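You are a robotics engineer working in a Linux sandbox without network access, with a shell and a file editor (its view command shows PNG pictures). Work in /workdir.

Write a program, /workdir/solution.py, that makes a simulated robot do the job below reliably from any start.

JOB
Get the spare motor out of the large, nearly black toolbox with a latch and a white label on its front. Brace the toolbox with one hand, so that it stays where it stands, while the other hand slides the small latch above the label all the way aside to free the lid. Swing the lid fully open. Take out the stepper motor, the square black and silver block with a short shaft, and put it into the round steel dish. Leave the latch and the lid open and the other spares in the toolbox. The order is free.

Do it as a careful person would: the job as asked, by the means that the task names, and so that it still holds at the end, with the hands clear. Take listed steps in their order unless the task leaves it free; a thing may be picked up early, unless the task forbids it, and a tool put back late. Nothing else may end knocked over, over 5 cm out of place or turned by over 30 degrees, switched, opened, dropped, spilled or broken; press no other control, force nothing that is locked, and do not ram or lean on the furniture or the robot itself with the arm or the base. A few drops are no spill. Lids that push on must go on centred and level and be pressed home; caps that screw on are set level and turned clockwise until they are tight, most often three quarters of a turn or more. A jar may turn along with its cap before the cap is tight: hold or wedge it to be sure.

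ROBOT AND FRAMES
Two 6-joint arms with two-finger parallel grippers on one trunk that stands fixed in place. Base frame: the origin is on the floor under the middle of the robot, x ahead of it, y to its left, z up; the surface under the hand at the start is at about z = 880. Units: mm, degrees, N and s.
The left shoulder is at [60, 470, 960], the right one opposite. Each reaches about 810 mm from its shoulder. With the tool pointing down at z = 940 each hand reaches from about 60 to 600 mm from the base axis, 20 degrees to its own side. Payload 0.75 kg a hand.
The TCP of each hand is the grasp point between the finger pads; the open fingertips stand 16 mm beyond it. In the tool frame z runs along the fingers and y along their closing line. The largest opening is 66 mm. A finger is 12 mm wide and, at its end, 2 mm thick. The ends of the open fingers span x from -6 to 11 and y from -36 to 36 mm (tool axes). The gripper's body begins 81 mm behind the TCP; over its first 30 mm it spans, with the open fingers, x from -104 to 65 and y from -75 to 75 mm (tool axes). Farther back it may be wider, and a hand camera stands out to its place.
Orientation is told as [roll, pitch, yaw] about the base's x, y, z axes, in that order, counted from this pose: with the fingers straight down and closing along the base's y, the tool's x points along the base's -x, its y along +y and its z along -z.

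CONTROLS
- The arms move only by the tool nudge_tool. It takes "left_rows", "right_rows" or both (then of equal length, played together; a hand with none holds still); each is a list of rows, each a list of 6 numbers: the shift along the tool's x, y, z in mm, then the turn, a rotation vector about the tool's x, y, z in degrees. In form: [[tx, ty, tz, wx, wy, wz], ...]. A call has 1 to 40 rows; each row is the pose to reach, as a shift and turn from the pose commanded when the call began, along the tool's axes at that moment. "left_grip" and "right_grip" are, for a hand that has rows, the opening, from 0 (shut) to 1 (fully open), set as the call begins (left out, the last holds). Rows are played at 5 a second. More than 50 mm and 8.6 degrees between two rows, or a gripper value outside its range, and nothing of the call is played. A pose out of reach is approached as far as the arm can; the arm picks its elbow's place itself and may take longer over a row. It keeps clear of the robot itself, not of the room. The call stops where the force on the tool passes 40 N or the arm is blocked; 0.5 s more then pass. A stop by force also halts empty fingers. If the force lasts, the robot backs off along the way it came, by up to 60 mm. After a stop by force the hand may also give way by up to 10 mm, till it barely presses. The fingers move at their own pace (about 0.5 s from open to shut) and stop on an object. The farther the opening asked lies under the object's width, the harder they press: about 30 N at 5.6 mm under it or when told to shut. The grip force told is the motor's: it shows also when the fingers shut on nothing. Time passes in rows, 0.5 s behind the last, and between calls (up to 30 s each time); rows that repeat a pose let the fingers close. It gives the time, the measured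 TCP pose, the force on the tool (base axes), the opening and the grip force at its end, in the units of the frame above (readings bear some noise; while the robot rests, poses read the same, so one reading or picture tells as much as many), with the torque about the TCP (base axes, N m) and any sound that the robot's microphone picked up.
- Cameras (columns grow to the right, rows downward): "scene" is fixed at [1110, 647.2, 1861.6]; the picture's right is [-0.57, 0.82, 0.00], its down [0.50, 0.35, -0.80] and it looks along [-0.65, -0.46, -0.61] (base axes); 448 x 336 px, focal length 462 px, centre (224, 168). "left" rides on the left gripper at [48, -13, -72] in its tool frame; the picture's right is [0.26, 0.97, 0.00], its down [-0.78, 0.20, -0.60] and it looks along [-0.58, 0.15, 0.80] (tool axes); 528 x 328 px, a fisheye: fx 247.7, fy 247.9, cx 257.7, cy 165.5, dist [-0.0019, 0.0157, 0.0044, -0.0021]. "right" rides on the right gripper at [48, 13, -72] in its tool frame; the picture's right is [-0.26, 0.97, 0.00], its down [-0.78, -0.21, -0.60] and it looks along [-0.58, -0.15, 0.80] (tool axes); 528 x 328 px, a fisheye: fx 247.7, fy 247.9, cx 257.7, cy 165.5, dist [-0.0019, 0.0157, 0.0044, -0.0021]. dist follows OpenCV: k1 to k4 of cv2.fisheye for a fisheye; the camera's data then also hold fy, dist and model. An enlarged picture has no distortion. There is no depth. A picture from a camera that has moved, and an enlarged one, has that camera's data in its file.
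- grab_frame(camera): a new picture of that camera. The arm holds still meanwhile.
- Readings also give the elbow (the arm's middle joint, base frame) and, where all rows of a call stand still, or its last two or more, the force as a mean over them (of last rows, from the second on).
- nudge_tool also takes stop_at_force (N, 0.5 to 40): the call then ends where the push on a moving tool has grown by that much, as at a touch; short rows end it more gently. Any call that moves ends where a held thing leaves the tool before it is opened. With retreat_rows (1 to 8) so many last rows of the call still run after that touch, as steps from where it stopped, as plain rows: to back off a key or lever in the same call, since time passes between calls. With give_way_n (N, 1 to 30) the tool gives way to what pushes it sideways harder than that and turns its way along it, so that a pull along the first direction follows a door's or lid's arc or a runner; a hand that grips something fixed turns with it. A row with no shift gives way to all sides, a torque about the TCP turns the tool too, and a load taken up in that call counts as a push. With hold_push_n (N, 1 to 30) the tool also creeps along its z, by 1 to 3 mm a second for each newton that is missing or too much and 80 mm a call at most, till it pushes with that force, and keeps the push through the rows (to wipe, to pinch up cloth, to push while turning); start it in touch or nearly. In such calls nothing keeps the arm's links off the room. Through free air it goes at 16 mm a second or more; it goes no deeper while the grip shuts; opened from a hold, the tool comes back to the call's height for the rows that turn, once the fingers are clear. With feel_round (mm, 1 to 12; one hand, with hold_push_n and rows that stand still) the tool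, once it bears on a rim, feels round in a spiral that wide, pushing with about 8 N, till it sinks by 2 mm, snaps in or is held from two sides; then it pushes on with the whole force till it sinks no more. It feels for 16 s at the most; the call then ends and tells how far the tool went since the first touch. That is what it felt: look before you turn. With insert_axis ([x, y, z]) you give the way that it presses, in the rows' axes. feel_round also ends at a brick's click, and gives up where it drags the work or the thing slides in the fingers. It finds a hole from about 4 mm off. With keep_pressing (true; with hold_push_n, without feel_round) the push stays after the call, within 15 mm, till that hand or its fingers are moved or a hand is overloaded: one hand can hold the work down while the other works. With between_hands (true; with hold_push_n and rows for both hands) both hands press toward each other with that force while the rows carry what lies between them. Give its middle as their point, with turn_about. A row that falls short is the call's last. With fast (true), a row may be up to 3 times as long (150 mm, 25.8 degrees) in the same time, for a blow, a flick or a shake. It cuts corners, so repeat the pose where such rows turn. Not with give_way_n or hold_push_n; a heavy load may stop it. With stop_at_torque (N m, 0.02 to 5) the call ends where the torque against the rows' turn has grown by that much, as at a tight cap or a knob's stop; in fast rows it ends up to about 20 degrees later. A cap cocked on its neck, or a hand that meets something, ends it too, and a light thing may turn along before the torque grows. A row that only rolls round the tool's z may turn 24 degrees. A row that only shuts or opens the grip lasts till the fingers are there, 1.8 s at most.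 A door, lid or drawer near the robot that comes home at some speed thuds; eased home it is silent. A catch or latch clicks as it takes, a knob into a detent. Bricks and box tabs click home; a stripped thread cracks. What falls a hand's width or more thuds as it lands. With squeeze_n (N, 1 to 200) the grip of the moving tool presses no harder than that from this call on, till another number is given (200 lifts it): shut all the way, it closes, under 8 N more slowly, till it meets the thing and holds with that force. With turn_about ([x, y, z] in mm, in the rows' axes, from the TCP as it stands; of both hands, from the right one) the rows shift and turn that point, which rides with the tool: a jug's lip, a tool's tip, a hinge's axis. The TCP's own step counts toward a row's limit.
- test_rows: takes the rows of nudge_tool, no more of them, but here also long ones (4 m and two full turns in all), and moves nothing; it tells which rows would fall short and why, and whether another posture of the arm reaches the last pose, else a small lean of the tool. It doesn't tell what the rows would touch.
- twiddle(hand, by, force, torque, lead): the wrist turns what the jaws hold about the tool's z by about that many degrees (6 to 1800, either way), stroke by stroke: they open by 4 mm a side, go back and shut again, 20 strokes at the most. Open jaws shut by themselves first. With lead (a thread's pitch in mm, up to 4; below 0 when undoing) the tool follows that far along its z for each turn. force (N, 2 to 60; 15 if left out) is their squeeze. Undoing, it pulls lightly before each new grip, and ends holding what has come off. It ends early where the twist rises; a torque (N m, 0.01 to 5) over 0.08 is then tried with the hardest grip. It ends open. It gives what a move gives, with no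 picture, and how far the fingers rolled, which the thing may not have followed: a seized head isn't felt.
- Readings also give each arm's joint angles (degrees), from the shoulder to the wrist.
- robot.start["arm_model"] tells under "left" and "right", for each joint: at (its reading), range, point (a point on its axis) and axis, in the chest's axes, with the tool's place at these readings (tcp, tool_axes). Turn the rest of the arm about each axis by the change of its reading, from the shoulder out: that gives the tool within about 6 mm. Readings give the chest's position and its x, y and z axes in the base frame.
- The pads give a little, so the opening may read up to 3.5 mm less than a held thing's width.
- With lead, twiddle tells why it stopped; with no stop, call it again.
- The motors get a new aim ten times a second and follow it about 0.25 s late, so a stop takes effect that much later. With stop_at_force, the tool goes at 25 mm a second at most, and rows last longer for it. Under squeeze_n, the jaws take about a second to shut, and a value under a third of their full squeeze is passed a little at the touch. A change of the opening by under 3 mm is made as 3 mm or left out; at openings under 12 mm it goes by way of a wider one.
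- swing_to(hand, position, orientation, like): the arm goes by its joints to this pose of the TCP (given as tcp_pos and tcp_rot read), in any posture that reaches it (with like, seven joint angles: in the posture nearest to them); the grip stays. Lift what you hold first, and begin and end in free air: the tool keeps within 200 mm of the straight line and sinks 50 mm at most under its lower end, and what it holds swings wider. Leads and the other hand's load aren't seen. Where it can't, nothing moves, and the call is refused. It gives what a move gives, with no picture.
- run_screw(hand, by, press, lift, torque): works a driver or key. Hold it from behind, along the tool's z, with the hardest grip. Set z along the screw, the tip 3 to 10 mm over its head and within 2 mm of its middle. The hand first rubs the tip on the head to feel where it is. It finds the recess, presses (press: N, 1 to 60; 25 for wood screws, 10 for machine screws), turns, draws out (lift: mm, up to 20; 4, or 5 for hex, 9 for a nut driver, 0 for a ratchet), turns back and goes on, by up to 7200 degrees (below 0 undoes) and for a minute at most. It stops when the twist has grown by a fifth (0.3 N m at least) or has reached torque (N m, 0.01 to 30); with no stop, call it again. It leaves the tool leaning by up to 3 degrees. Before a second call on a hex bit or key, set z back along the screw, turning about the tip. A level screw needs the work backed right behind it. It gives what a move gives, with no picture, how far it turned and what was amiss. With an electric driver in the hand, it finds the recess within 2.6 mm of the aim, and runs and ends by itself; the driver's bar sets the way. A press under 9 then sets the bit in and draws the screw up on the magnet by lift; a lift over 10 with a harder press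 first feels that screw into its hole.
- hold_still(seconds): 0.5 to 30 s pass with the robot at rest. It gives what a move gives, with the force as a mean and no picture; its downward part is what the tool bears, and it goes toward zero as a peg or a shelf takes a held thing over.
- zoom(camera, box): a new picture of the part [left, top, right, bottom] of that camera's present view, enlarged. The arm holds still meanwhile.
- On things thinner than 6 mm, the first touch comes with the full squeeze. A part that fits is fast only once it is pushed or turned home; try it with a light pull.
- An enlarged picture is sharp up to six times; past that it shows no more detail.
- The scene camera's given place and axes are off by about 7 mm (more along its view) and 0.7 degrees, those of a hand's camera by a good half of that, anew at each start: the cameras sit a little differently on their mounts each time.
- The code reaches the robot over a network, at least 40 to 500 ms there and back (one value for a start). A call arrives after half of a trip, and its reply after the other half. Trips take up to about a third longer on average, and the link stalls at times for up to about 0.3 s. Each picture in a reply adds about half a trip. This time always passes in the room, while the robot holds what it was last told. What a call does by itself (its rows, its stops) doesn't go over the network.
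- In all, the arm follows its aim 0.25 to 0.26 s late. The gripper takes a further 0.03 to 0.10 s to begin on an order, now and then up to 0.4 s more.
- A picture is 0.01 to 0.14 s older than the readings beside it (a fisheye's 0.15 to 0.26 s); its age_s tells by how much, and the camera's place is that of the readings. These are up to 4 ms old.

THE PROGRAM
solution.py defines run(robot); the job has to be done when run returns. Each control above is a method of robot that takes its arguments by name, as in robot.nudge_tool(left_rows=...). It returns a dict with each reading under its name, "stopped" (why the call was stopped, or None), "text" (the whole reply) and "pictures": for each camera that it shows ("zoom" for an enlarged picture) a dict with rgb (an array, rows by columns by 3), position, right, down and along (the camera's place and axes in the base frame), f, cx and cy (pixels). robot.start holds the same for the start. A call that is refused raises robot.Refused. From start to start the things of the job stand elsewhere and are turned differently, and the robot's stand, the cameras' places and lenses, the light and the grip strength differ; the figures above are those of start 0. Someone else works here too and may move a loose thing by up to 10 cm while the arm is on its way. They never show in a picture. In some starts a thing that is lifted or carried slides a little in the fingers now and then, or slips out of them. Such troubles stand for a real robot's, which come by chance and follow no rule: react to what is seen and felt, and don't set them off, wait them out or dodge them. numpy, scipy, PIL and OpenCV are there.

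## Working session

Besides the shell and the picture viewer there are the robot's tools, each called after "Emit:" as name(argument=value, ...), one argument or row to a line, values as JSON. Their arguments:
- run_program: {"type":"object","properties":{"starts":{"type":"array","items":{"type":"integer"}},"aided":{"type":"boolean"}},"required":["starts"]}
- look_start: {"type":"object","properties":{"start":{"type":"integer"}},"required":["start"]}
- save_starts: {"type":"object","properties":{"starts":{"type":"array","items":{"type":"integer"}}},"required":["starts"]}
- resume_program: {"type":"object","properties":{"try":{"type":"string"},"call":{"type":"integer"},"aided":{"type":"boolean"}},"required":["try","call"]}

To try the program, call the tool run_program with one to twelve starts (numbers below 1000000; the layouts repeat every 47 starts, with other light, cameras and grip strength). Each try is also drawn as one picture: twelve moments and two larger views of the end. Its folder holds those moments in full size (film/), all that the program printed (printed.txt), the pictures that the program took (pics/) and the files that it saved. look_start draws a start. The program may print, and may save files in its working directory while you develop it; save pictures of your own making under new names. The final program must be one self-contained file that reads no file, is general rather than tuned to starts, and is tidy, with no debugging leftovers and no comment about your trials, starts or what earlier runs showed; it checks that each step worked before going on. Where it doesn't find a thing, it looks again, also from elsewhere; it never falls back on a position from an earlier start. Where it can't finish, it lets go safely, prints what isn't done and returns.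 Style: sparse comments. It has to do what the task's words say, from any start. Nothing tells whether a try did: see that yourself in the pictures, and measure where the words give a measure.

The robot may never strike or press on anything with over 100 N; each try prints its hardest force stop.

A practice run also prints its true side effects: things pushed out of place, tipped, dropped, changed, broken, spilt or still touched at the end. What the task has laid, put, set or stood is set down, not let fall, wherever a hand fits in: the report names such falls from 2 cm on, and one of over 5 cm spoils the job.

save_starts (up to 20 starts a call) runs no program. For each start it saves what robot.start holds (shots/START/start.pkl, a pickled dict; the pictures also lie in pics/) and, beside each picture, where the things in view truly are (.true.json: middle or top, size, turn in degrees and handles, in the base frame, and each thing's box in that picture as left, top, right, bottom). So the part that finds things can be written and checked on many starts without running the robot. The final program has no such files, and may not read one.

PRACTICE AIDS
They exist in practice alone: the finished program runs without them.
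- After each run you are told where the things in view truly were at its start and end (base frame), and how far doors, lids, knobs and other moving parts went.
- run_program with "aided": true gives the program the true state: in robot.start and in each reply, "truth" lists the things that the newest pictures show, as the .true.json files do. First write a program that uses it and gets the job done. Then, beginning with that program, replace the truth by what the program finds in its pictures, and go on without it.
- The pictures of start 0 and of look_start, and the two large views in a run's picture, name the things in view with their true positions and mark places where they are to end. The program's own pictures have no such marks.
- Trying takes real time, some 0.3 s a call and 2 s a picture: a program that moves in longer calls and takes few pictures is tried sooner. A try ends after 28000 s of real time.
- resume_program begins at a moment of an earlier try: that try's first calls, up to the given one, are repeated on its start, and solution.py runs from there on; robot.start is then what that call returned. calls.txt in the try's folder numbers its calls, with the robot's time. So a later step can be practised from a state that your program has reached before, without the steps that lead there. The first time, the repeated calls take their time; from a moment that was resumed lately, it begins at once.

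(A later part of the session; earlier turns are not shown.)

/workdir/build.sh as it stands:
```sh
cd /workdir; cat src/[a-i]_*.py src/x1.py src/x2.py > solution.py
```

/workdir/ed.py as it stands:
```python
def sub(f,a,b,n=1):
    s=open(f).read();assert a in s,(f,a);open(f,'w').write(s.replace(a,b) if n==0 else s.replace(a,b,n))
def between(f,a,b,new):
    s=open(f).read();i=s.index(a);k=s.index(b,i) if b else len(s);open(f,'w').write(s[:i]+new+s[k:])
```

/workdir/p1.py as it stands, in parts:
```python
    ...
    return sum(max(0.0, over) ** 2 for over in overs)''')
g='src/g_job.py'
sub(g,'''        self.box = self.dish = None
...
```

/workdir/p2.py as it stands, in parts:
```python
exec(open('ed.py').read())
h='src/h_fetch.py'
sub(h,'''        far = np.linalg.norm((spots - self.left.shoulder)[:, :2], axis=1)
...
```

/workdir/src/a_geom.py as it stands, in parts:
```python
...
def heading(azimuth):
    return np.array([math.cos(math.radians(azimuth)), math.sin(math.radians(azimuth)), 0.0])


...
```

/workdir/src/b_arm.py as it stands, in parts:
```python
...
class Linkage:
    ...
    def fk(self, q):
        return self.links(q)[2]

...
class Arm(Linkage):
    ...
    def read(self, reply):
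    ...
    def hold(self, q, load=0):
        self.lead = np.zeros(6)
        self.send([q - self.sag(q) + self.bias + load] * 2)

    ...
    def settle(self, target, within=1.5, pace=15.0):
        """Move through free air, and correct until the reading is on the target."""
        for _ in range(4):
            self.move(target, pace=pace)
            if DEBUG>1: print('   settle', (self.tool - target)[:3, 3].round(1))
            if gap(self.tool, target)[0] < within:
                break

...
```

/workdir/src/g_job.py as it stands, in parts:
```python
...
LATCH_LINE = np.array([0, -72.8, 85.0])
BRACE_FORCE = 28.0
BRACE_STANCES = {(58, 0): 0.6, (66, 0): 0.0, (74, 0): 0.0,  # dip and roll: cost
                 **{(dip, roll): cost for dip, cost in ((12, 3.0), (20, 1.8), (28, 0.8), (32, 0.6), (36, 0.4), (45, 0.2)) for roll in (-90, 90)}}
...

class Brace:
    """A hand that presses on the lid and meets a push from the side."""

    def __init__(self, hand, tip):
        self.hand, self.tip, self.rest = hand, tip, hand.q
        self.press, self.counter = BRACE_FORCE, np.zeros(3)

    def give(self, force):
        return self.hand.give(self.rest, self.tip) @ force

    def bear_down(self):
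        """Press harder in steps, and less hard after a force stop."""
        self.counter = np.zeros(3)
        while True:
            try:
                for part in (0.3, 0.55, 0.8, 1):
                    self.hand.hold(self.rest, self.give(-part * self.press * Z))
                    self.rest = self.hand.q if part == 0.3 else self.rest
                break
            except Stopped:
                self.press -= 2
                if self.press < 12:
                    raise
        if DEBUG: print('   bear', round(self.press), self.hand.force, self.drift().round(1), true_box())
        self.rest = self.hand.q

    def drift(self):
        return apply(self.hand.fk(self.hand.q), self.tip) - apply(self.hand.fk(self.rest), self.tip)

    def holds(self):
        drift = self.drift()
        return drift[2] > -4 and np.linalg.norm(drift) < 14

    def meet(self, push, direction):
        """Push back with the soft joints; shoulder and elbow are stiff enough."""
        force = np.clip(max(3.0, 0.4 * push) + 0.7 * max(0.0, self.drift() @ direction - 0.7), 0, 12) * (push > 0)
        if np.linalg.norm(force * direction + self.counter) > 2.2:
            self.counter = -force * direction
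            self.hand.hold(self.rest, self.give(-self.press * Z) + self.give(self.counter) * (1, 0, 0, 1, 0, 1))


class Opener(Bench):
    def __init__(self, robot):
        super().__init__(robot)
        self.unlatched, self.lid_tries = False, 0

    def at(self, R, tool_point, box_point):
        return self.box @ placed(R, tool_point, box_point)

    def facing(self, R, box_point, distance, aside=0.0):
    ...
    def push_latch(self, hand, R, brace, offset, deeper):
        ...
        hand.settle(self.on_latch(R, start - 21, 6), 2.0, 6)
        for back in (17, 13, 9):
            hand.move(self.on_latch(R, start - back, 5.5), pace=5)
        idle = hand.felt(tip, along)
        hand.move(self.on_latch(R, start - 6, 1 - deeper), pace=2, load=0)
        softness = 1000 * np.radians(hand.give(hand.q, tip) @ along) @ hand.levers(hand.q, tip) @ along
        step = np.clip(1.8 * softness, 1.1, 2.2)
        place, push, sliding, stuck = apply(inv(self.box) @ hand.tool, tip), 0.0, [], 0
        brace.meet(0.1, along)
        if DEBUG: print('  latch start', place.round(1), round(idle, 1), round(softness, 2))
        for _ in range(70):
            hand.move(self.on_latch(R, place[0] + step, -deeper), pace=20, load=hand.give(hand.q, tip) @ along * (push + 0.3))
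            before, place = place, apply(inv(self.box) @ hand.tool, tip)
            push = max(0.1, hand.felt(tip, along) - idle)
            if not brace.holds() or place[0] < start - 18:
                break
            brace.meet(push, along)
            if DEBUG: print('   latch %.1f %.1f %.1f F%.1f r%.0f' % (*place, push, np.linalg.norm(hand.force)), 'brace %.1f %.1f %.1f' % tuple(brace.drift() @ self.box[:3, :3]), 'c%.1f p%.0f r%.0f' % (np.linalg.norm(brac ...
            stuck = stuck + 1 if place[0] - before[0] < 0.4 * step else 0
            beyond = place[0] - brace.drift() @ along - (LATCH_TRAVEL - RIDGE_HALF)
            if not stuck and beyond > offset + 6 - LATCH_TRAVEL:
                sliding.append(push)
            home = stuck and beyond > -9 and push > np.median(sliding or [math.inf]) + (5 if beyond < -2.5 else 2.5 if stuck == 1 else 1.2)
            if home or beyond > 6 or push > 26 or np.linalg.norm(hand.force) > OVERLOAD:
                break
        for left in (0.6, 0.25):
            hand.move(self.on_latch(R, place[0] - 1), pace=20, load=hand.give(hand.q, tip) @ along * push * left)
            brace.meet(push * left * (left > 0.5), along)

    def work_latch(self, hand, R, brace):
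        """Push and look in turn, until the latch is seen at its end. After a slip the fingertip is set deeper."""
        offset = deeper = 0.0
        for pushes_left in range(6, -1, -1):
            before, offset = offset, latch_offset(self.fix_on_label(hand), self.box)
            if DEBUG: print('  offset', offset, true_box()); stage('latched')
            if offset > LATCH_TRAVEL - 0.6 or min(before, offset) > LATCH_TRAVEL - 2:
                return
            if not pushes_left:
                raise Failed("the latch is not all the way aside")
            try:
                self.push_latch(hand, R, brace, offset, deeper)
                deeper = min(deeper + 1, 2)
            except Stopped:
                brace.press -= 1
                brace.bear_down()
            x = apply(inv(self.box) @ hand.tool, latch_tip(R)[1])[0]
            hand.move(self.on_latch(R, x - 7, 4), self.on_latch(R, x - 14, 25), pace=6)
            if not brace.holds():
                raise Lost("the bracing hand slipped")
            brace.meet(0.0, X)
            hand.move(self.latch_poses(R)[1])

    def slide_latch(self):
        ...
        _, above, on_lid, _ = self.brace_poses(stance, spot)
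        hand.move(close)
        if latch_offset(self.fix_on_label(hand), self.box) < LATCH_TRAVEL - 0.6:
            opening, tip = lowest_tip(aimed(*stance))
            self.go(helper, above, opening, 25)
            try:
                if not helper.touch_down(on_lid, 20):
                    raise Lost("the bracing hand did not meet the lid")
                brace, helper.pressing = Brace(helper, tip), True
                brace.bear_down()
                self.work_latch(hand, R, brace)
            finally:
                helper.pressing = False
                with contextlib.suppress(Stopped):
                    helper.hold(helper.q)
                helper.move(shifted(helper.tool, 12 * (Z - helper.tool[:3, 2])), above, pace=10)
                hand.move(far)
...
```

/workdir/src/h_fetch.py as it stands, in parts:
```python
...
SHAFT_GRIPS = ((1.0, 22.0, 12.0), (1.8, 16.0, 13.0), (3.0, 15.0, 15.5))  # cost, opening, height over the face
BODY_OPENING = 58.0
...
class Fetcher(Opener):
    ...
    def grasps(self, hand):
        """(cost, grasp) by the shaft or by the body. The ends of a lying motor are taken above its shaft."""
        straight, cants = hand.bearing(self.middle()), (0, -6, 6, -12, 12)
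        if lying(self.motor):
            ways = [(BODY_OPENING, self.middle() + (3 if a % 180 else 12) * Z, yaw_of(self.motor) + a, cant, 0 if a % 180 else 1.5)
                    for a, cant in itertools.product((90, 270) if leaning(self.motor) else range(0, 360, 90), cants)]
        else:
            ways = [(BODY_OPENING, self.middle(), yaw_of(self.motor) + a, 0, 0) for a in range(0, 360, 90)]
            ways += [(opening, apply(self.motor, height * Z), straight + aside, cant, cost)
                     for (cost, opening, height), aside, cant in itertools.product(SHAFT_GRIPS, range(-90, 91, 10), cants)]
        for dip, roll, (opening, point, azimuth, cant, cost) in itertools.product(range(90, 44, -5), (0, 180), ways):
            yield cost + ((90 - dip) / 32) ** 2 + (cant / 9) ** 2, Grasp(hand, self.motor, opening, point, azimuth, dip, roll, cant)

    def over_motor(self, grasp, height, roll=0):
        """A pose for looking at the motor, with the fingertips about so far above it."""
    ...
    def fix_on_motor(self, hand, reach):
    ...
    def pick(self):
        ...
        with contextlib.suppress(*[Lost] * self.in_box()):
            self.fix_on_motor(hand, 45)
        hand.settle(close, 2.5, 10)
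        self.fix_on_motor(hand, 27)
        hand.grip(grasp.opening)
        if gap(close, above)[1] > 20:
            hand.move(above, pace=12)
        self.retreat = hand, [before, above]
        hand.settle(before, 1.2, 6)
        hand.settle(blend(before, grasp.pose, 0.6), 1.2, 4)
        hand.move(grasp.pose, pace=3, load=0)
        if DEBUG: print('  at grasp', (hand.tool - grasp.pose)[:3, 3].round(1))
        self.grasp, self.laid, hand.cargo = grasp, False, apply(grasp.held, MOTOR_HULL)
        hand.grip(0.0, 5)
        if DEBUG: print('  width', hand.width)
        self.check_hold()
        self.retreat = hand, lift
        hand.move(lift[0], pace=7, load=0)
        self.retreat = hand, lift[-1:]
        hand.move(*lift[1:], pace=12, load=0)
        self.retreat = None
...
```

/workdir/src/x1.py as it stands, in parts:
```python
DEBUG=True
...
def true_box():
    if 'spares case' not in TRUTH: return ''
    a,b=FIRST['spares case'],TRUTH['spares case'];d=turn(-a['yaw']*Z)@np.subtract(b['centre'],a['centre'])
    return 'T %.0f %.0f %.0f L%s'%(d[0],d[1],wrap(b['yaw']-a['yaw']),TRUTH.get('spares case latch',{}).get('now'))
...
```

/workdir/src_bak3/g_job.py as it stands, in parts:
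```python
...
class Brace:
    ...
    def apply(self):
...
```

```bash
cd /workdir && cat > /tmp/e.py <<'EOF'
exec(open('ed.py').read())
g='src/g_job.py';h='src/h_fetch.py'
between(g,"class Brace:","class Opener",'''class Brace:
    """A hand that presses on the lid and meets a push along a direction."""

    def __init__(self, hand, tip, direction):
        self.hand, self.tip, self.direction, self.rest = hand, tip, direction, hand.q
        self.press, self.counter = BRACE_FORCE, LEAST_COUNTER

    def lean(self, part=1.0):
        """Only the soft joints push back; shoulder and elbow are stiff enough."""
        give = self.hand.give(self.rest, self.tip)
        self.hand.hold(self.rest, -part * (self.press * give @ Z + self.counter * give @ self.direction * (1, 0, 0, 1, 0, 1)))

    def bear_down(self):
        """Press harder in steps, and less hard after a force stop."""
        self.counter = LEAST_COUNTER
        while True:
            try:
                for part in (0.3, 0.6, 1):
                    self.lean(part)
                    self.rest = self.hand.q if part == 0.3 else self.rest
                break
            except Stopped:
                self.press -= 2
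                if self.press < 12:
                    raise
        if DEBUG: print('   bear', round(self.press), round(self.hand.q[2]), self.hand.force, self.drift().round(1), true_box())
        self.rest = self.hand.q

    def drift(self):
        return apply(self.hand.fk(self.hand.q), self.tip) - apply(self.hand.fk(self.rest), self.tip)

    def holds(self):
        drift = self.drift()
        return drift[2] > -4 and np.linalg.norm(drift) < 14

    def meet(self, push):
        """An arm that is prone to force stops is moved only for a large change."""
        counter = np.clip(0.4 * push + 0.7 * max(0.0, self.drift() @ self.direction - 0.7) * (push > 0), LEAST_COUNTER, 12)
        if abs(counter - self.counter) > (6 if self.press < BRACE_FORCE or self.hand.q[2] < 45 else 2):
            self.counter = counter
            self.lean()


''')
sub(g,"BRACE_FORCE = 28.0\n","BRACE_FORCE, LEAST_COUNTER = 28.0, 3.0\n")
sub(g,"        brace.meet(0.1, along)\n","")
sub(g,"brace.meet(push, along)","brace.meet(push)")
sub(g,"brace.meet(push * left * (left > 0.5), along)","brace.meet(push * left * (left > 0.5))")
sub(g,"brace.meet(0.0, X)","brace.meet(0.0)")
sub(g,"Brace(helper, tip), True","Brace(helper, tip, self.box[:3, 0]), True")
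sub(g,"np.linalg.norm(brace.counter)","brace.counter")
sub(g,'''            home = stuck and beyond > -9 and push > np.median(sliding or [math.inf]) + (5 if beyond < -2.5 else 2.5 if stuck == 1 else 1.2)
''','''            rise = push - np.median(sliding or [math.inf])
            home = stuck and beyond > -9 and rise > (5 if beyond < -2.5 else 2.5 if stuck == 1 else 1.2)
            home = home or push > 11 and beyond > -1 and rise > 1.4
''')
sub(h,'''            ways += [(opening, apply(self.motor, height * Z), straight + aside, cant, cost)
                     for (cost, opening, height), aside, cant in itertools.product(SHAFT_GRIPS, range(-90, 91, 10), cants)]
        for dip, roll, (opening, point, azimuth, cant, cost) in itertools.product(range(90, 44, -5), (0, 180), ways):
''','''            ways += [(opening, apply(self.motor, height * Z), straight + aside, cant, cost)
                     for (cost, opening, height), aside, cant in itertools.product(SHAFT_GRIPS, range(-90, 91, 10), cants)]
        for dip, roll, (opening, point, azimuth, cant, cost) in itertools.product(range(90, 44, -5), (0, 180), ways):
            if opening != BODY_OPENING:  # leaning fingers reach farther, to have the shaft's top well between them
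                point = point + min(0.13 * (90 - dip), 4.5) * heading(azimuth)
''')
sub(h,'''        hand.settle(before, 1.2, 6)
''','''        hand.settle(before, 1.2, 6)
        if grasp.opening != BODY_OPENING:
            with contextlib.suppress(Lost):
                self.fix_on_motor(hand, 14)
''')
EOF
python3 /tmp/e.py && sh build.sh && sed -n '/def fix_on_motor/,/def pick/p' src/h_fetch.py; cat src/y5.py
```

```text
    def fix_on_motor(self, hand, reach):
        view = self.look(hand, apply(self.top(), corners((-reach, -reach, 0), (reach, reach, 0))), 0.3 + 0.2 * lying(self.motor))
        eye = view.camera[:3, 3]
        for low, high in WALLS:
            if blocked(eye, apply(self.top(), 1.4 * face_edges(3)[:, 0]), [block(self.box, low, high)], 1).any():
                view.hide(apply(self.box, corners(low, high)), 2 * view.scale(self.middle()))
        seen = self.sight_motor(view, self.middle(), reach)
        twist = wrap(yaw_of(self.motor) - yaw_of(seen), 90)
        if DEBUG: print('  shift', (self.motor - seen)[:3, 3].round(1), round(twist, 1))
        if abs(twist) > 10 or abs(seen[2, 3] - self.motor[2, 3]) > 0.45 * reach:
            raise Lost("the motor does not stand as it did")
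        hand.locate(placed(turn(twist * Z), seen[:3, 3], self.motor[:3, 3]) @ hand.tool)

    def pick(self):

def run(robot):
    global JOB
    prime(robot);j=JOB=Job(robot);j.box=flat_pose(560,25,30);j.dish=flat_pose(320,125,0);h=j.right
    h.camera=nudged(h.camera,np.array([-.3,4,5.2,0,0,0]));n=[0]
    mv=h.move
    def shot(tag):
        v=h.look(apply(h.tool,corners((-25,5,0),(35,60,50))),0.1,hide=False);im=((v.rgb/255)**.6*255).astype(np.uint8).copy()
        for p in np.r_[cuboid_edges((-90,-74,92),(-35,-63,96),4)[:,0]]:
            cv2.circle(im,tuple(int(a) for a in v.project(apply(j.box,p))),1,(255,0,0),-1)
        cv2.imwrite('lip%d.png'%n[0],im[...,::-1]);n[0]+=1
        print(tag,[apply(inv(j.box)@h.tool,(x,s*33,16)).round(1) for s in (1,-1) for x in (-1.3,8.8)])
    def move(*T,**kw):
        if len(T)>8 and kw.get('load')==0:
            shot('under')
            for a in (2,4,6): mv(*T[a-2:a],**kw);shot(a)
            raise Failed('x')
        mv(*T,**kw)
    h.move=move
    try: j.open_lid()
    except Failed as e: print(e)
```

```bash
cd /workdir && cat build.sh && wc -l src/*.py solution.py && cat src/x1.py src/x2.py && ls runs | tail -25
```

```text
cd /workdir; cat src/[a-i]_*.py src/x1.py src/x2.py > solution.py
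   161 src/a_geom.py
   242 src/b_arm.py
   187 src/c_view.py
   162 src/d_hand.py
   196 src/e_things.py
   100 src/f_motor.py
   565 src/g_job.py
   404 src/h_fetch.py
    87 src/i_main.py
    32 src/x1.py
     9 src/x2.py
    28 src/y1.py
    34 src/y2.py
    14 src/y3.py
     9 src/y4.py
    21 src/y5.py
  2145 solution.py
  4396 total

DEBUG=True
LOG=[];KEPT=[];JOB=None;STAGE=['start']
np.set_printoptions(suppress=True,precision=2,linewidth=170)
def describe(R):
    z=R[:,2];az=math.degrees(math.atan2(z[1],z[0]));dip=math.degrees(math.asin(np.clip(-z[2],-1,1)))
    return round(az),round(dip),round(rotvec(aimed(az,dip).T@R)[2])
TRUTH={};FIRST={}
def note(reply):
    for t in reply.get('truth') or []: TRUTH[t['name']]=t;FIRST.setdefault(t['name'],t)
def true_box():
    if 'spares case' not in TRUTH: return ''
    a,b=FIRST['spares case'],TRUTH['spares case'];d=turn(-a['yaw']*Z)@np.subtract(b['centre'],a['centre'])
    return 'T %.0f %.0f %.0f L%s'%(d[0],d[1],wrap(b['yaw']-a['yaw']),TRUTH.get('spares case latch',{}).get('now'))
def log(h,reply):
    note(reply)
    LOG.append((h.name,h.q,h.ik(h.aim,h.q),h.lead.copy(),h.force,reply[h.name+'_ft_torque'],reply['stopped']))
    if reply['stopped'] or 'short' in reply['text'] or reply.get('sound'): print('REPLY',h.name,reply['stopped'],reply.get('sound'),h.width,h.force)
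def keep(h,view,reply):
    note(reply)
    KEPT.append(dict(stage=STAGE[0],hand=h.name if h else 'scene',pic=reply['pictures'].get('zoom') or reply['pictures']['scene'],camera=view.camera,hidden=view.hidden.copy(),tool=h.tool if h else None,reading=h.reading if h else None,width=h.width if h else None,truth=reply.get('truth'),box=JOB.box,dish=JOB.dish,lid=JOB.lid,qs=[k.q for k in JOB.hands]))
def stage(s): STAGE[0]=s;print('==',s)
def dump():
    import pickle,zlib
    for k in KEPT:
        k['pic']=dict(k['pic']);k['pic']['rgb']=cv2.imencode('.png',np.asarray(k['pic']['rgb']))[1];k['hidden']=cv2.imencode('.png',k['hidden'])[1]
    pickle.dump(KEPT,open('kept.pkl','wb'));pickle.dump(LOG,open('log.pkl','wb'))
SETBACKS=6
def prime(robot):
    r=robot.hold_still(seconds=0.5);r['pictures']={n:robot.grab_frame(camera=n)['pictures'][n] for n in('left','right')};robot.start=r
def check(j):
    print('SURVEY box',j.box[:2,3].round(),round(yaw_of(j.box)),'dish',j.dish[:2,3].round(),'lid',j.lid)
def run(robot):
    import io,contextlib,traceback
    global JOB
    buf=io.StringIO()
    with contextlib.redirect_stdout(buf):
        try: JOB=Job(robot);JOB.work()
        except Exception as e: traceback.print_exc(file=buf);print(repr(e))
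        finally: dump()
    s=buf.getvalue();open('out.txt','w').write(s);L=s.splitlines();print('|'.join([l[:60] for l in L[:-1] if l.startswith('Setback')]+L[-1:]))
041_start190
041_start193
041_start195
041_start213
041_start226
042_start233
042_start236
042_start237
042_start240
042_start259
042_start260
042_start268
042_start273
042_start276
042_start283
043_start282
043_start291
043_start311
043_start312
043_start316
043_start319
043_start320
043_start321
043_start327
043_start330
```

```bash
cd /workdir && cat src/a_geom.py src/b_arm.py src/c_view.py
```

```text
"""Open the toolbox and put its stepper motor into the steel dish. Units: mm, degrees, N."""
import contextlib
import functools
import heapq
import itertools
import math

import cv2
import numpy as np
from scipy.optimize import least_squares
from scipy.spatial.transform import Rotation

TABLE = 880.0
X, Y, Z = np.eye(3)


class Failed(Exception):
    pass


class Stopped(Failed):
    pass


class Lost(Failed):
    pass


class NoWay(Failed):
    pass


# ---------------------------------------------------------------- geometry

def unit(v):
    v = np.asarray(v, float)
    return v / np.linalg.norm(v, axis=-1, keepdims=True)


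def turn(rotvec):
    return cv2.Rodrigues(np.radians(np.asarray(rotvec, float)))[0]


def rotvec(R):
    return Rotation.from_matrix(R).as_rotvec(degrees=True)


def pose(R=np.eye(3), p=(0, 0, 0)):
    T = np.eye(4)
    T[:3, :3], T[:3, 3] = R, p
    return T


def flat_pose(x, y, yaw, z=TABLE):
    return pose(turn(yaw * Z), (x, y, z))


def yaw_of(T):
    return math.degrees(math.atan2(T[1, 0], T[0, 0]))


def wrap(angle, period=360):
    return (angle + period / 2) % period - period / 2


def inv(T):
    return pose(T[:3, :3].T, -T[:3, :3].T @ T[:3, 3])


def apply(T, points):
    return np.asarray(points, float) @ T[:3, :3].T + T[:3, 3]


def shifted(T, shift):
    return pose(T[:3, :3], T[:3, 3] + shift)


def blend(A, B, t):
    R = turn(t * rotvec(B[:3, :3] @ A[:3, :3].T)) @ A[:3, :3]
    return pose(R, (1 - t) * A[:3, 3] + t * B[:3, 3])


def gap(A, B):
    return np.linalg.norm(A[:3, 3] - B[:3, 3]), np.linalg.norm(rotvec(A[:3, :3].T @ B[:3, :3]))


def heading(azimuth):
    return np.array([math.cos(math.radians(azimuth)), math.sin(math.radians(azimuth)), 0.0])


def aimed(azimuth, dip, roll=0.0):
    """Tool axes for fingers that point along an azimuth, dipped below level; at roll 0 they close level."""
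    return turn(azimuth * Z) @ turn((90 + dip) * Y) @ turn(roll * Z)


def placed(R, tool_point, at):
    return pose(R, np.asarray(at, float) - R @ tool_point)


def grid(*axes):
    return np.array(list(itertools.product(*axes)), float)


def corners(low, high):
    return grid(*zip(low, high))


def block(T, low, high):
    """An obstacle: a cuboid in the frame T."""
    low, high = np.asarray(low, float), np.asarray(high, float)
    return inv(T @ pose(p=(low + high) / 2)), (high - low) / 2


def grown(blocks, by):
    return [(frame, half + by) for frame, half in blocks]


def distances(points, blocks):
    points, least = np.ascontiguousarray(np.transpose(points)), np.full(len(points), np.inf)
    for frame, half in blocks:
        d = np.abs(frame[:3, :3] @ points + frame[:3, 3:]) - half[:, None]
        least = np.minimum(least, np.sqrt(np.square(np.maximum(d, 0)).sum(0)) + np.minimum(d.max(0), 0))
    return least


def cheapest_way(start, end, toll, cell=30.0):
    """Points from start to end, found on a grid; toll(point) is the cost of a millimetre there, 1 or more."""
    toll_at = functools.lru_cache(None)(lambda node: toll(start + cell * np.array(node)))
    steps = [step for step in itertools.product((-1, 0, 1), repeat=3) if any(step)]
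    queue, reached = [(0.0, 0.0, ((0, 0, 0),))], set()
    while queue and len(reached) < 900:
        _, spent, way = heapq.heappop(queue)
        if way[-1] in reached:
            continue
        reached.add(way[-1])
        if np.linalg.norm(start + cell * np.array(way[-1]) - end) < cell:
            return np.r_[start + cell * np.array(way[:-1]), [end]]
        for step in steps:
            node = tuple(a + b for a, b in zip(way[-1], step))
            cost = math.inf if node in reached else spent + cell * math.hypot(*step) * toll_at(node)
            if cost < math.inf:
                heapq.heappush(queue, (cost + 2 * math.dist(start + cell * np.array(node), end), cost, (*way, node)))
    return None


def along_way(points, count):
    """So many points along a line, closer together at its ends."""
    covered = np.r_[0, np.cumsum(np.linalg.norm(np.diff(points, axis=0), axis=1))]
    t = np.arange(1, count + 1) / count
    return np.column_stack([np.interp(covered[-1] * t * t * (3 - 2 * t), covered, axis) for axis in points.T])


def blocked(eye, points, blocks, beyond=np.inf):
    """Whether the rays from the eye through these points meet a block; beyond=1 ends them at the points."""
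    hit = np.zeros(len(points), bool)
    for frame, half in blocks:
        start = apply(frame, eye)
        way = apply(frame, points) - start + 1e-9
        ends = np.stack([(-half - start) / way, (half - start) / way])
        hit |= np.maximum(ends.min(0).max(1), 0) < np.minimum(ends.max(0).min(1), beyond)
    return hit

# ---------------------------------------------------------------- arms

UPPER_ARM, UPPER_BEND, FOREARM, HAND = math.hypot(60, 300), math.atan2(60, 300), 300.0, 200.0
JOINT_LOW = np.array([-175, -104, 2, -175, -105, -175.0])
JOINT_HIGH = np.array([175, 70, 178, 175, 126, 175.0])
FRICTION = np.array([0.16, 1.05, 0.46, 0.18, 0.27, 0.18])
STIFFNESS = np.array([2.8, 3.8, 6.5, 0.9, 1.8, 0.15])  # N m a degree
READ_FRICTION = np.array([0.55, 0.7, 3.8])  # N m
WOBBLE = np.array([0.15, 0.3, 0.2, 0.3, 0.3, 0.4])
TOOL_DOWN = np.diag([-1.0, 1.0, -1.0])
OPEN, STRETCHED = 66.0, 52.0


def rot_z(a):
    c, s = math.cos(a), math.sin(a)
    return np.array([[c, -s, 0], [s, c, 0], [0, 0, 1]])


def rot_y(a):
    c, s = math.cos(a), math.sin(a)
    return np.array([[c, 0, s], [0, 1, 0], [-s, 0, c]])


def awkward(q):
    """Cost of a posture: near a joint's limit, a stretched elbow or a straight wrist."""
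    if q is None:
        return math.inf
    room = np.minimum(q - JOINT_LOW, JOINT_HIGH - q).min()
    if room < 6 or q[2] < 26 or q[4] < 11:
        return math.inf
    overs = (20 - room) / 10, (58 - q[2]) / 14, (41 - q[2]) / 3.5, (35 - q[4]) / 12, (abs(q[3]) - 110) / 40
    return sum(max(0.0, over) ** 2 for over in overs)


class Linkage:
    """Kinematics of one arm; side is 1 for the right arm and -1 for its mirror image."""

    def __init__(self, side):
        self.side = side
        self.shoulder = np.array([60.0, -470.0 * side, 960.0])

    def links(self, q):
        q = np.radians(q)
        waist = rot_z(self.side * q[0])
        elbow = self.shoulder + UPPER_ARM * (waist @ rot_y(q[1] + UPPER_BEND))[:, 2]
        fore = waist @ rot_y(q[1] + q[2])
        wrist = elbow + FOREARM * fore[:, 2]
        R = fore @ rot_z(self.side * q[3]) @ rot_y(q[4]) @ rot_z(self.side * q[5])
        return elbow, wrist, pose(R, wrist + HAND * R[:, 2])

    def fk(self, q):
        return self.links(q)[2]

    def ik(self, T, near=None):
        """Joint angles for a tool pose, elbow up, or None where it is too far."""
        w = T[:3, 3] - HAND * T[:3, 2] - self.shoulder
        c = (w @ w - UPPER_ARM ** 2 - FOREARM ** 2) / (2 * UPPER_ARM * FOREARM)
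        if abs(c) > 1:
            return None
        waist, bend = math.atan2(w[1], w[0]), math.acos(c)
        lean = math.atan2(math.hypot(w[0], w[1]), w[2]) - math.atan2(FOREARM * math.sin(bend), UPPER_ARM + FOREARM * c)
        M = (rot_z(waist) @ rot_y(lean + bend)).T @ T[:3, :3]
        pitch = math.acos(max(-1, min(1, M[2, 2])))
        both = [np.degrees([self.side * waist, lean - UPPER_BEND, bend + UPPER_BEND,
                            self.side * math.atan2(k * M[1, 2], k * M[0, 2]), k * pitch,
                            self.side * math.atan2(k * M[2, 1], -k * M[2, 0])]) for k in (1, -1)]
        return both[0] if near is None else min(both, key=lambda q: np.abs(wrap(q - near)[3:5]).sum())

    def bearing(self, point):
        return math.degrees(math.atan2(point[1] - self.shoulder[1], point[0] - self.shoulder[0]))

    def sag(self, q):
        """How far each joint hangs from its command, friction aside."""
        elbow, wrist, T = self.links(q)
        out = heading(self.side * q[0])
        e, w, t = (out @ (p - self.shoulder) / 1000 for p in (elbow, wrist, T[:3, 3]))
        return np.array([0, 3.6 * e + 1.2 * (t - w) + 0.82, 0.3, 0, 0.7 * (t - w), 0])

    def levers(self, q, point):
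        """Metres that this point of the tool moves for a radian of each joint."""
        at = apply(self.fk(q), point)
        return np.array([apply(self.fk(q + d), point) - at for d in 0.01 * np.eye(6)]) / math.radians(0.01) / 1000

    def give(self, q, point):
        """Degrees that each joint gives way for a newton at this point of the tool."""
        return self.levers(q, point) / STIFFNESS[:, None]

    def drag(self, q, direction):
        """The push that friction adds to the force reading while the tool moves this way."""
        levers = self.levers(q, np.zeros(3))[:3]
        return np.linalg.solve(levers, READ_FRICTION * np.sign(np.linalg.solve(levers.T, direction)))


class Arm(Linkage):
    """One arm, steered in true coordinates, with its sag and joint friction allowed for."""

    def __init__(self, robot, name):
        super().__init__(1 if name == "right" else -1)
        self.robot, self.name, self.partner = robot, name, None
        self.bias, self.friction, self.lead = np.zeros(6), FRICTION.copy(), np.zeros(6)
        self.error_place, self.error_turn = np.eye(4), np.eye(3)
        self.read(robot.start)
        self.aim = self.reading
        self.opening, self.pressing = OPEN, False

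    def read(self, reply):
        R = Rotation.from_euler("xyz", reply[self.name + "_tcp_rot"], degrees=True).as_matrix() @ TOOL_DOWN
        self.reading = pose(R, reply[self.name + "_tcp_pos"])
        joints = np.delete(np.array(reply[self.name + "_joint angles"], float), 2)
        q = self.ik(self.reading, joints)
        self.q = joints if q is None or np.abs(q - joints).max() > 3 else q
        self.width = reply[self.name + "_width"]
        self.force = np.array(reply[self.name + "_ft_force"], float)

    @property
    def tool(self):
        return self.as_true(self.reading)

    def locate(self, tool):
        """Take the tool's true pose from a picture. A part of its error in heading is the whole arm's, and turns its moves."""
        self.error_turn = tool[:3, :3] @ self.reading[:3, :3].T
        self.error_place = placed(turn(rotvec(self.error_turn) * (0.25, 0.25, 0.6)), self.reading[:3, 3], tool[:3, 3])

    def as_true(self, T):
        return pose(self.error_turn @ T[:3, :3], apply(self.error_place, T[:3, 3]))

    def as_read(self, T):
        return pose(self.error_turn.T @ T[:3, :3], (T[:3, 3] - self.error_place[:3, 3]) @ self.error_place[:3, :3])

    def posture(self, T):
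        return self.ik(self.as_read(T))

    def effort(self, poses):
        postures = [self.posture(T) for T in poses]
        worst = max(map(awkward, postures))
        return worst if worst == math.inf or np.abs(np.diff(postures, axis=0)).max(initial=0) < 150 else math.inf

    def eased(self, T, pivot):
        """The pose, leant back toward the shoulder about a point as far as the arm needs."""
        axis = np.cross(heading(self.bearing(pivot)), Z)
        leant = {angle: placed(turn(angle * axis), pivot, pivot) @ T for angle in range(0, 41, 4)}
        return leant[min(leant, key=lambda angle: self.effort([leant[angle]]) + (angle / 9) ** 2)]

    def felt(self, point, direction):
        """How hard this point of the tool pushes along a direction, from how far the joints are held back."""
        held = wrap(self.ik(self.aim, self.q) - self.q) + self.sag(self.q) - self.bias - self.lead * self.friction
        give = self.give(self.q, point) @ direction / WOBBLE
        return give @ (held / WOBBLE) / (give @ give)

    def play(self, aims, **options):
        """Send commanded poses as rows."""
        for first in range(0, len(aims), 40):
            part = aims[first:first + 40]
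            steps = [inv(self.aim) @ T for T in part]
            rows = [[float(v) for v in (*S[:3, 3], *rotvec(S[:3, :3]))] for S in steps]
            reply = self.robot.nudge_tool(**{self.name + "_rows": rows, self.name + "_grip": self.opening / OPEN}, **options)
            self.read(reply)
            self.partner.read(reply)
            self.aim = part[-1]
            if DEBUG: log(self, reply)
            if reply["stopped"]:
                self.aim, self.partner.aim = self.reading, self.partner.reading
                raise Stopped(reply["stopped"])

    def send(self, path):
        """Command these joint positions, one a row where a row can take it."""
        aims, last = [], self.aim
        for q in path:
            T = self.fk(np.clip(q, np.maximum(JOINT_LOW, [-180, -180, 17, -180, -180, -180]) + 1, JOINT_HIGH - 1))
            far, angle = gap(last, T)
            n = int(max(far / 48, angle / 8.2)) + 1
            aims += [blend(last, T, (k + 1) / n) for k in range(n)]
            last = T
        self.play(aims)

    def hold(self, q, load=0):
        self.lead = np.zeros(6)
        self.send([q - self.sag(q) + self.bias + load] * 2)

    def drive(self, path, load=None, resumes=2):
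        """Follow joint positions, leading each joint by its friction.
        In touch with something, a load is given; in free air, the miss at the end corrects the model.
        A stretched arm reads its own friction as a large force, so it goes on after such a stop."""
        led, first = [], self.q
        for before, q in zip([first, *path], path):
            self.lead = np.clip(self.lead + (q - before) / 0.06, -1, 1)
            led.append(q - self.sag(q) + self.lead * self.friction + self.bias + (0 if load is None else load))
        try:
            self.send(led)
        except Stopped as stop:
            if not resumes or self.q[2] > STRETCHED or self.partner.pressing or "force" not in str(stop):
                raise
            return self.drive(path[np.abs(path - self.q).max(1).argmin():], load, resumes - 1)
        if load is None:
            miss = np.clip(path[-1] - self.q, -1, 1)
            telling = (np.abs(self.lead) == 1) & ((miss * self.lead > 0) | ((self.q - first) * self.lead > 0.1))
            self.bias = np.clip(self.bias + 0.5 * miss * telling, -2, 2)
            self.friction = np.clip(self.friction + 0.2 * miss * telling * self.lead, 0.5 * FRICTION, 1.5 * FRICTION)

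    def line(self, targets, pace):
        """Joint positions along straight lines through true poses; pace is mm a row."""
        path, last, q = [], self.reading, self.q
        for target in targets:
            target = self.as_read(target)
            far, angle = gap(last, target)
            n = int(max(far / pace, angle / min(6.0, pace / 2))) + 1
            for k in range(n):
                q = self.ik(blend(last, target, (k + 1) / n), q)
                if q is None or (q < JOINT_LOW).any() or (q > JOINT_HIGH).any():
                    raise NoWay(f"the {self.name} hand cannot reach")
                path.append(q)
            last = target
        return path

    def move(self, *targets, pace=15.0, load=None):
        self.drive(self.line(targets, pace), load)

    def settle(self, target, within=1.5, pace=15.0):
        """Move through free air, and correct until the reading is on the target."""
        for _ in range(4):
            self.move(target, pace=pace)
            if DEBUG>1: print('   settle', (self.tool - target)[:3, 3].round(1))
            if gap(self.tool, target)[0] < within:
                break

    def touch_down(self, target, spare):
        """Sink in short steps, from above the target to at most so far below it, until something bears the tool."""
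        self.move(shifted(target, 24 * Z))
        self.move(shifted(target, 12 * Z), pace=6)
        heights = [self.tool[2, 3]]
        for rise in np.arange(8, -spare - 8, -4):
            self.move(shifted(target, rise * Z), pace=5, load=0)
            heights.append(self.tool[2, 3])
            if DEBUG>1: print('   touch', rise, (self.tool - target)[:3, 3].round(1))
            if len(heights) > 2 and heights[-3] - heights[-1] < 3 and heights[-1] - target[2, 3] - rise > 5:
                return True
        return False

    def grip(self, opening, rows=3, **options):
        self.opening = opening
        self.play([self.aim] * rows, **options)

# ---------------------------------------------------------------- pictures

def camera_pose(picture):
    axes = np.column_stack([picture["right"], picture["down"], picture["along"]])
    return pose(Rotation.from_matrix(axes).as_matrix(), picture["position"])


def pixel(picture, points):
    """Where points in the camera's own frame fall in its whole picture, fisheye or not."""
    p = np.asarray(points, float)
    off = np.hypot(p[..., 0], p[..., 1]) + 1e-9
    scale = np.arctan2(off, p[..., 2]) / off if picture.get("model") == "fisheye" else 1 / np.maximum(p[..., 2], 1)
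    return p[..., :2] * (picture["f"] * scale)[..., None] + (picture["cx"], picture["cy"])


def ramp(value, low, high):
    return np.clip((value - low) / (high - low), 0, 1)


class View:
    """A picture without distortion, and the pose of the camera that took it."""

    def __init__(self, picture, camera):
        self.rgb = np.asarray(picture["rgb"]).astype(np.float32)
        self.f, self.centre = picture["f"], np.array([picture["cx"], picture["cy"]]) - 0.5
        self.camera = camera
        self.size = np.array(self.rgb.shape[1::-1])
        self.light = cv2.GaussianBlur(self.rgb.mean(2), (0, 0), 0.8)
        self.tone = np.log(self.light + 12)
        soft = cv2.GaussianBlur(self.rgb, (0, 0), 1.2) + 8
        self.warmth = np.log(soft[..., 0] / soft[..., 2])
        self.hidden = np.zeros(self.light.shape, np.uint8)

    def project(self, points):
        p = (np.asarray(points, float) - self.camera[:3, 3]) @ self.camera[:3, :3]
        return self.centre + self.f * p[..., :2] / np.maximum(p[..., 2:], 1)

    def rays(self, uv):
        d = (np.asarray(uv, float) - self.centre) / self.f
        return np.concatenate([d, np.ones_like(d[..., :1])], -1) @ self.camera[:3, :3].T

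    def on_level(self, uv, height):
        d = self.rays(uv)
        return self.camera[:3, 3] + d * (height - self.camera[2, 3]) / d[..., 2:]

    def scale(self, point):
        """Pixels to a millimetre at this point."""
        return self.f / max((point - self.camera[:3, 3]) @ self.camera[:3, 2], 1)

    def sample(self, image, uv):
        flat = np.asarray(uv, np.float32).reshape(-1, 2)
        padded = np.resize(flat, (-(-len(flat) // 1024), 1024, 2))
        values = cv2.remap(image, padded, None, cv2.INTER_LINEAR, borderMode=cv2.BORDER_REPLICATE)
        return values.ravel()[:len(flat)].reshape(np.shape(uv)[:-1])

    def at(self, image, points, unseen):
        """What an image of this view holds at points in the room."""
        uv = self.project(points)
        return np.where(self.shows(uv), self.sample(image, uv), unseen)

    def against_wood(self):
        """Tone and warmth, counted from those of the bare table: the warm, bright part of the picture."""
        seen = self.hidden == 0
        tone, warmth = self.tone[seen], self.warmth[seen]
        bright = tone > np.percentile(tone, 97) - 0.6
        bare = bright & (warmth >= np.percentile(warmth[bright], 85) - 0.12)
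        return self.tone - np.median(tone[bare]), self.warmth - np.median(warmth[bare])

    def woody(self):
        tone, warmth = self.against_wood
        return ramp(warmth, -0.2, -0.08) * ramp(tone, -0.8, -0.5)

    def glow(self):
        """Brightness, with what is greyer than wood toned down."""
        return self.light * np.exp(np.clip(self.against_wood[1], -0.4, 0))

    def silver(self):
        """Brightness, with what is greyer than wood toned up."""
        return self.light * np.exp(-2.5 * np.clip(self.against_wood[1], -0.25, 0.05))

    def shows(self, uv):
        return ((uv > 1) & (uv < self.size - 2)).all(-1) & (self.sample(self.hidden, uv) == 0)

    def hide(self, points, margin=0):
        """Leave out what lies behind the convex hull of these points."""
        hull = cv2.convexHull(np.clip(self.project(points), -9000, 9000).round().astype(np.int32))
        cv2.fillConvexPoly(self.hidden, hull, 255)
        if margin:
            cv2.polylines(self.hidden, [hull], True, 255, 2 * int(margin))

    def normals(self, edges):
        """Picture points of model edges, and unit normals toward their brighter side."""
        uv = self.project(edges[:, 0])
        along = unit(self.project(edges[:, 0] + edges[:, 1]) - uv + 1e-9)
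        normal = np.stack([-along[:, 1], along[:, 0]], -1)
        side = ((self.project(edges[:, 0] + edges[:, 2]) - uv) * normal).sum(-1)
        return uv, normal * np.where(side < 0, -1, 1)[:, None]

    def match(self, edges, reach, contrast, cue):
        """Look across each edge for a step up in the image named by cue; "relief" takes a step either way.
        Gives points, normals and which were found."""
        uv, normal = self.normals(edges)
        offsets = np.arange(-reach - 2, reach + 2.1, 0.5)
        lines = uv[:, None] + offsets[:, None] * normal[:, None]
        profile = self.sample(self.light if cue == "relief" else getattr(self, cue), lines)
        step = profile[:, 6:] - profile[:, :-6]
        step = np.abs(step) if cue == "relief" else step
        offsets, rows = offsets[3:-3], np.arange(len(uv))
        relative = step / ((profile[:, 6:] + profile[:, :-6]) / 2 + 12)
        weight = self.shows(lines[:, 3:-3]) * (1 - 0.4 * (offsets / (reach + 1)) ** 2)
        k = 1 + np.argmax((np.sqrt(np.maximum(step, 0) * np.maximum(relative, 0)) * weight)[:, 1:-1], 1)
        a, b, c = step[rows, k - 1], step[rows, k], step[rows, k + 1]
        at = offsets[k] + 0.25 * np.clip((a - c) / np.minimum(a - 2 * b + c, -1e-6), -2, 2)
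        found = (relative[rows, k] > contrast) & self.shows(uv) & (weight[rows, k] > 0)
        return uv + at[:, None] * normal, normal, found


def edge(a, b, brighter, count):
    """Samples of a straight edge: rows of point, direction and the way to its brighter side."""
    a, b = np.asarray(a, float), np.asarray(b, float)
    t = (np.arange(count) + 1.0)[:, None] / (count + 1)
    return np.stack([a + t * (b - a), np.tile(unit(b - a), (count, 1)), np.tile(unit(brighter), (count, 1))], 1)


def outline(points, counts):
    """Edges of a flat polygon that is brighter than what is around it."""
    middle = np.mean(points, 0)
    return np.concatenate([edge(a, b, middle - (a + b) / 2, n) for a, b, n in zip(points, np.roll(points, -1, 0), counts)])


def circle(radius, height, count):
    out = np.array([heading(a) for a in np.linspace(0, 360, count, endpoint=False)])
    return np.stack([radius * out + height * Z, np.cross(Z, out), out], 1)


def cuboid_edges(low, high, spacing):
    """The twelve edges of a dark cuboid."""
    middle = np.add(low, high) / 2
    return np.concatenate([edge(a, b, np.sign((a + b) / 2 - middle), max(1, round(np.abs(b - a).max() / spacing)))
                           for a, b in itertools.combinations(corners(low, high), 2) if np.count_nonzero(a - b) == 1])


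def moved(T, edges):
    out = edges @ T[:3, :3].T
    out[:, 0] += T[:3, 3]
    return out


def on_steps(view, edges, contrast, within, cue):
    """For each edge, whether it shows and whether it lies on a step in the picture."""
    target, _, found = view.match(edges, round(2 * within), contrast, cue)
    uv = view.project(edges[:, 0])
    return view.shows(uv), found & (np.linalg.norm(target - uv, axis=1) < within)


def fit_edges(view, model, x, spread, reaches, contrast, within=1.5, cue="light"):
    """Fit the parameters of model(x) -> edges to the picture; spread is how far each may be from zero.
    Gives the parameters, and which edges show and which fit."""
    x, prior = np.array(x, float), np.diag(1 / np.square(spread))
    for reach in reaches:
        target, normal, found = view.match(model(x), max(2, round(reach)), contrast, cue)
        if found.sum() < 6:
            break

        def misses(x):
            return ((view.project(model(x)[:, 0]) - target) * normal).sum(1)[found]

        for leeway in (0.9, 0.6, 0.4, 0.3):
            r = misses(x)
            J = np.stack([(misses(x + d) - r) / 0.01 for d in 0.01 * np.eye(len(x))], 1)
            w = 1 / (1 + (r / max(0.6, leeway * reach)) ** 2) ** 2 / max(1, reach / 3) ** 2
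            x -= np.linalg.solve(J.T @ (w[:, None] * J) + prior, J.T @ (w * r) + prior @ x)
    return x, *on_steps(view, model(x), contrast, within, cue)


def share(shown, good):
    return good.sum() / (shown.sum() + 0.3 * (~shown).sum() + 1)


def nudged(T, x):
    """A pose shifted by x[:3] and turned by x[3:] about its own origin."""
    return pose(turn(x[3:6]) @ T[:3, :3], T[:3, 3] + x[:3])
```

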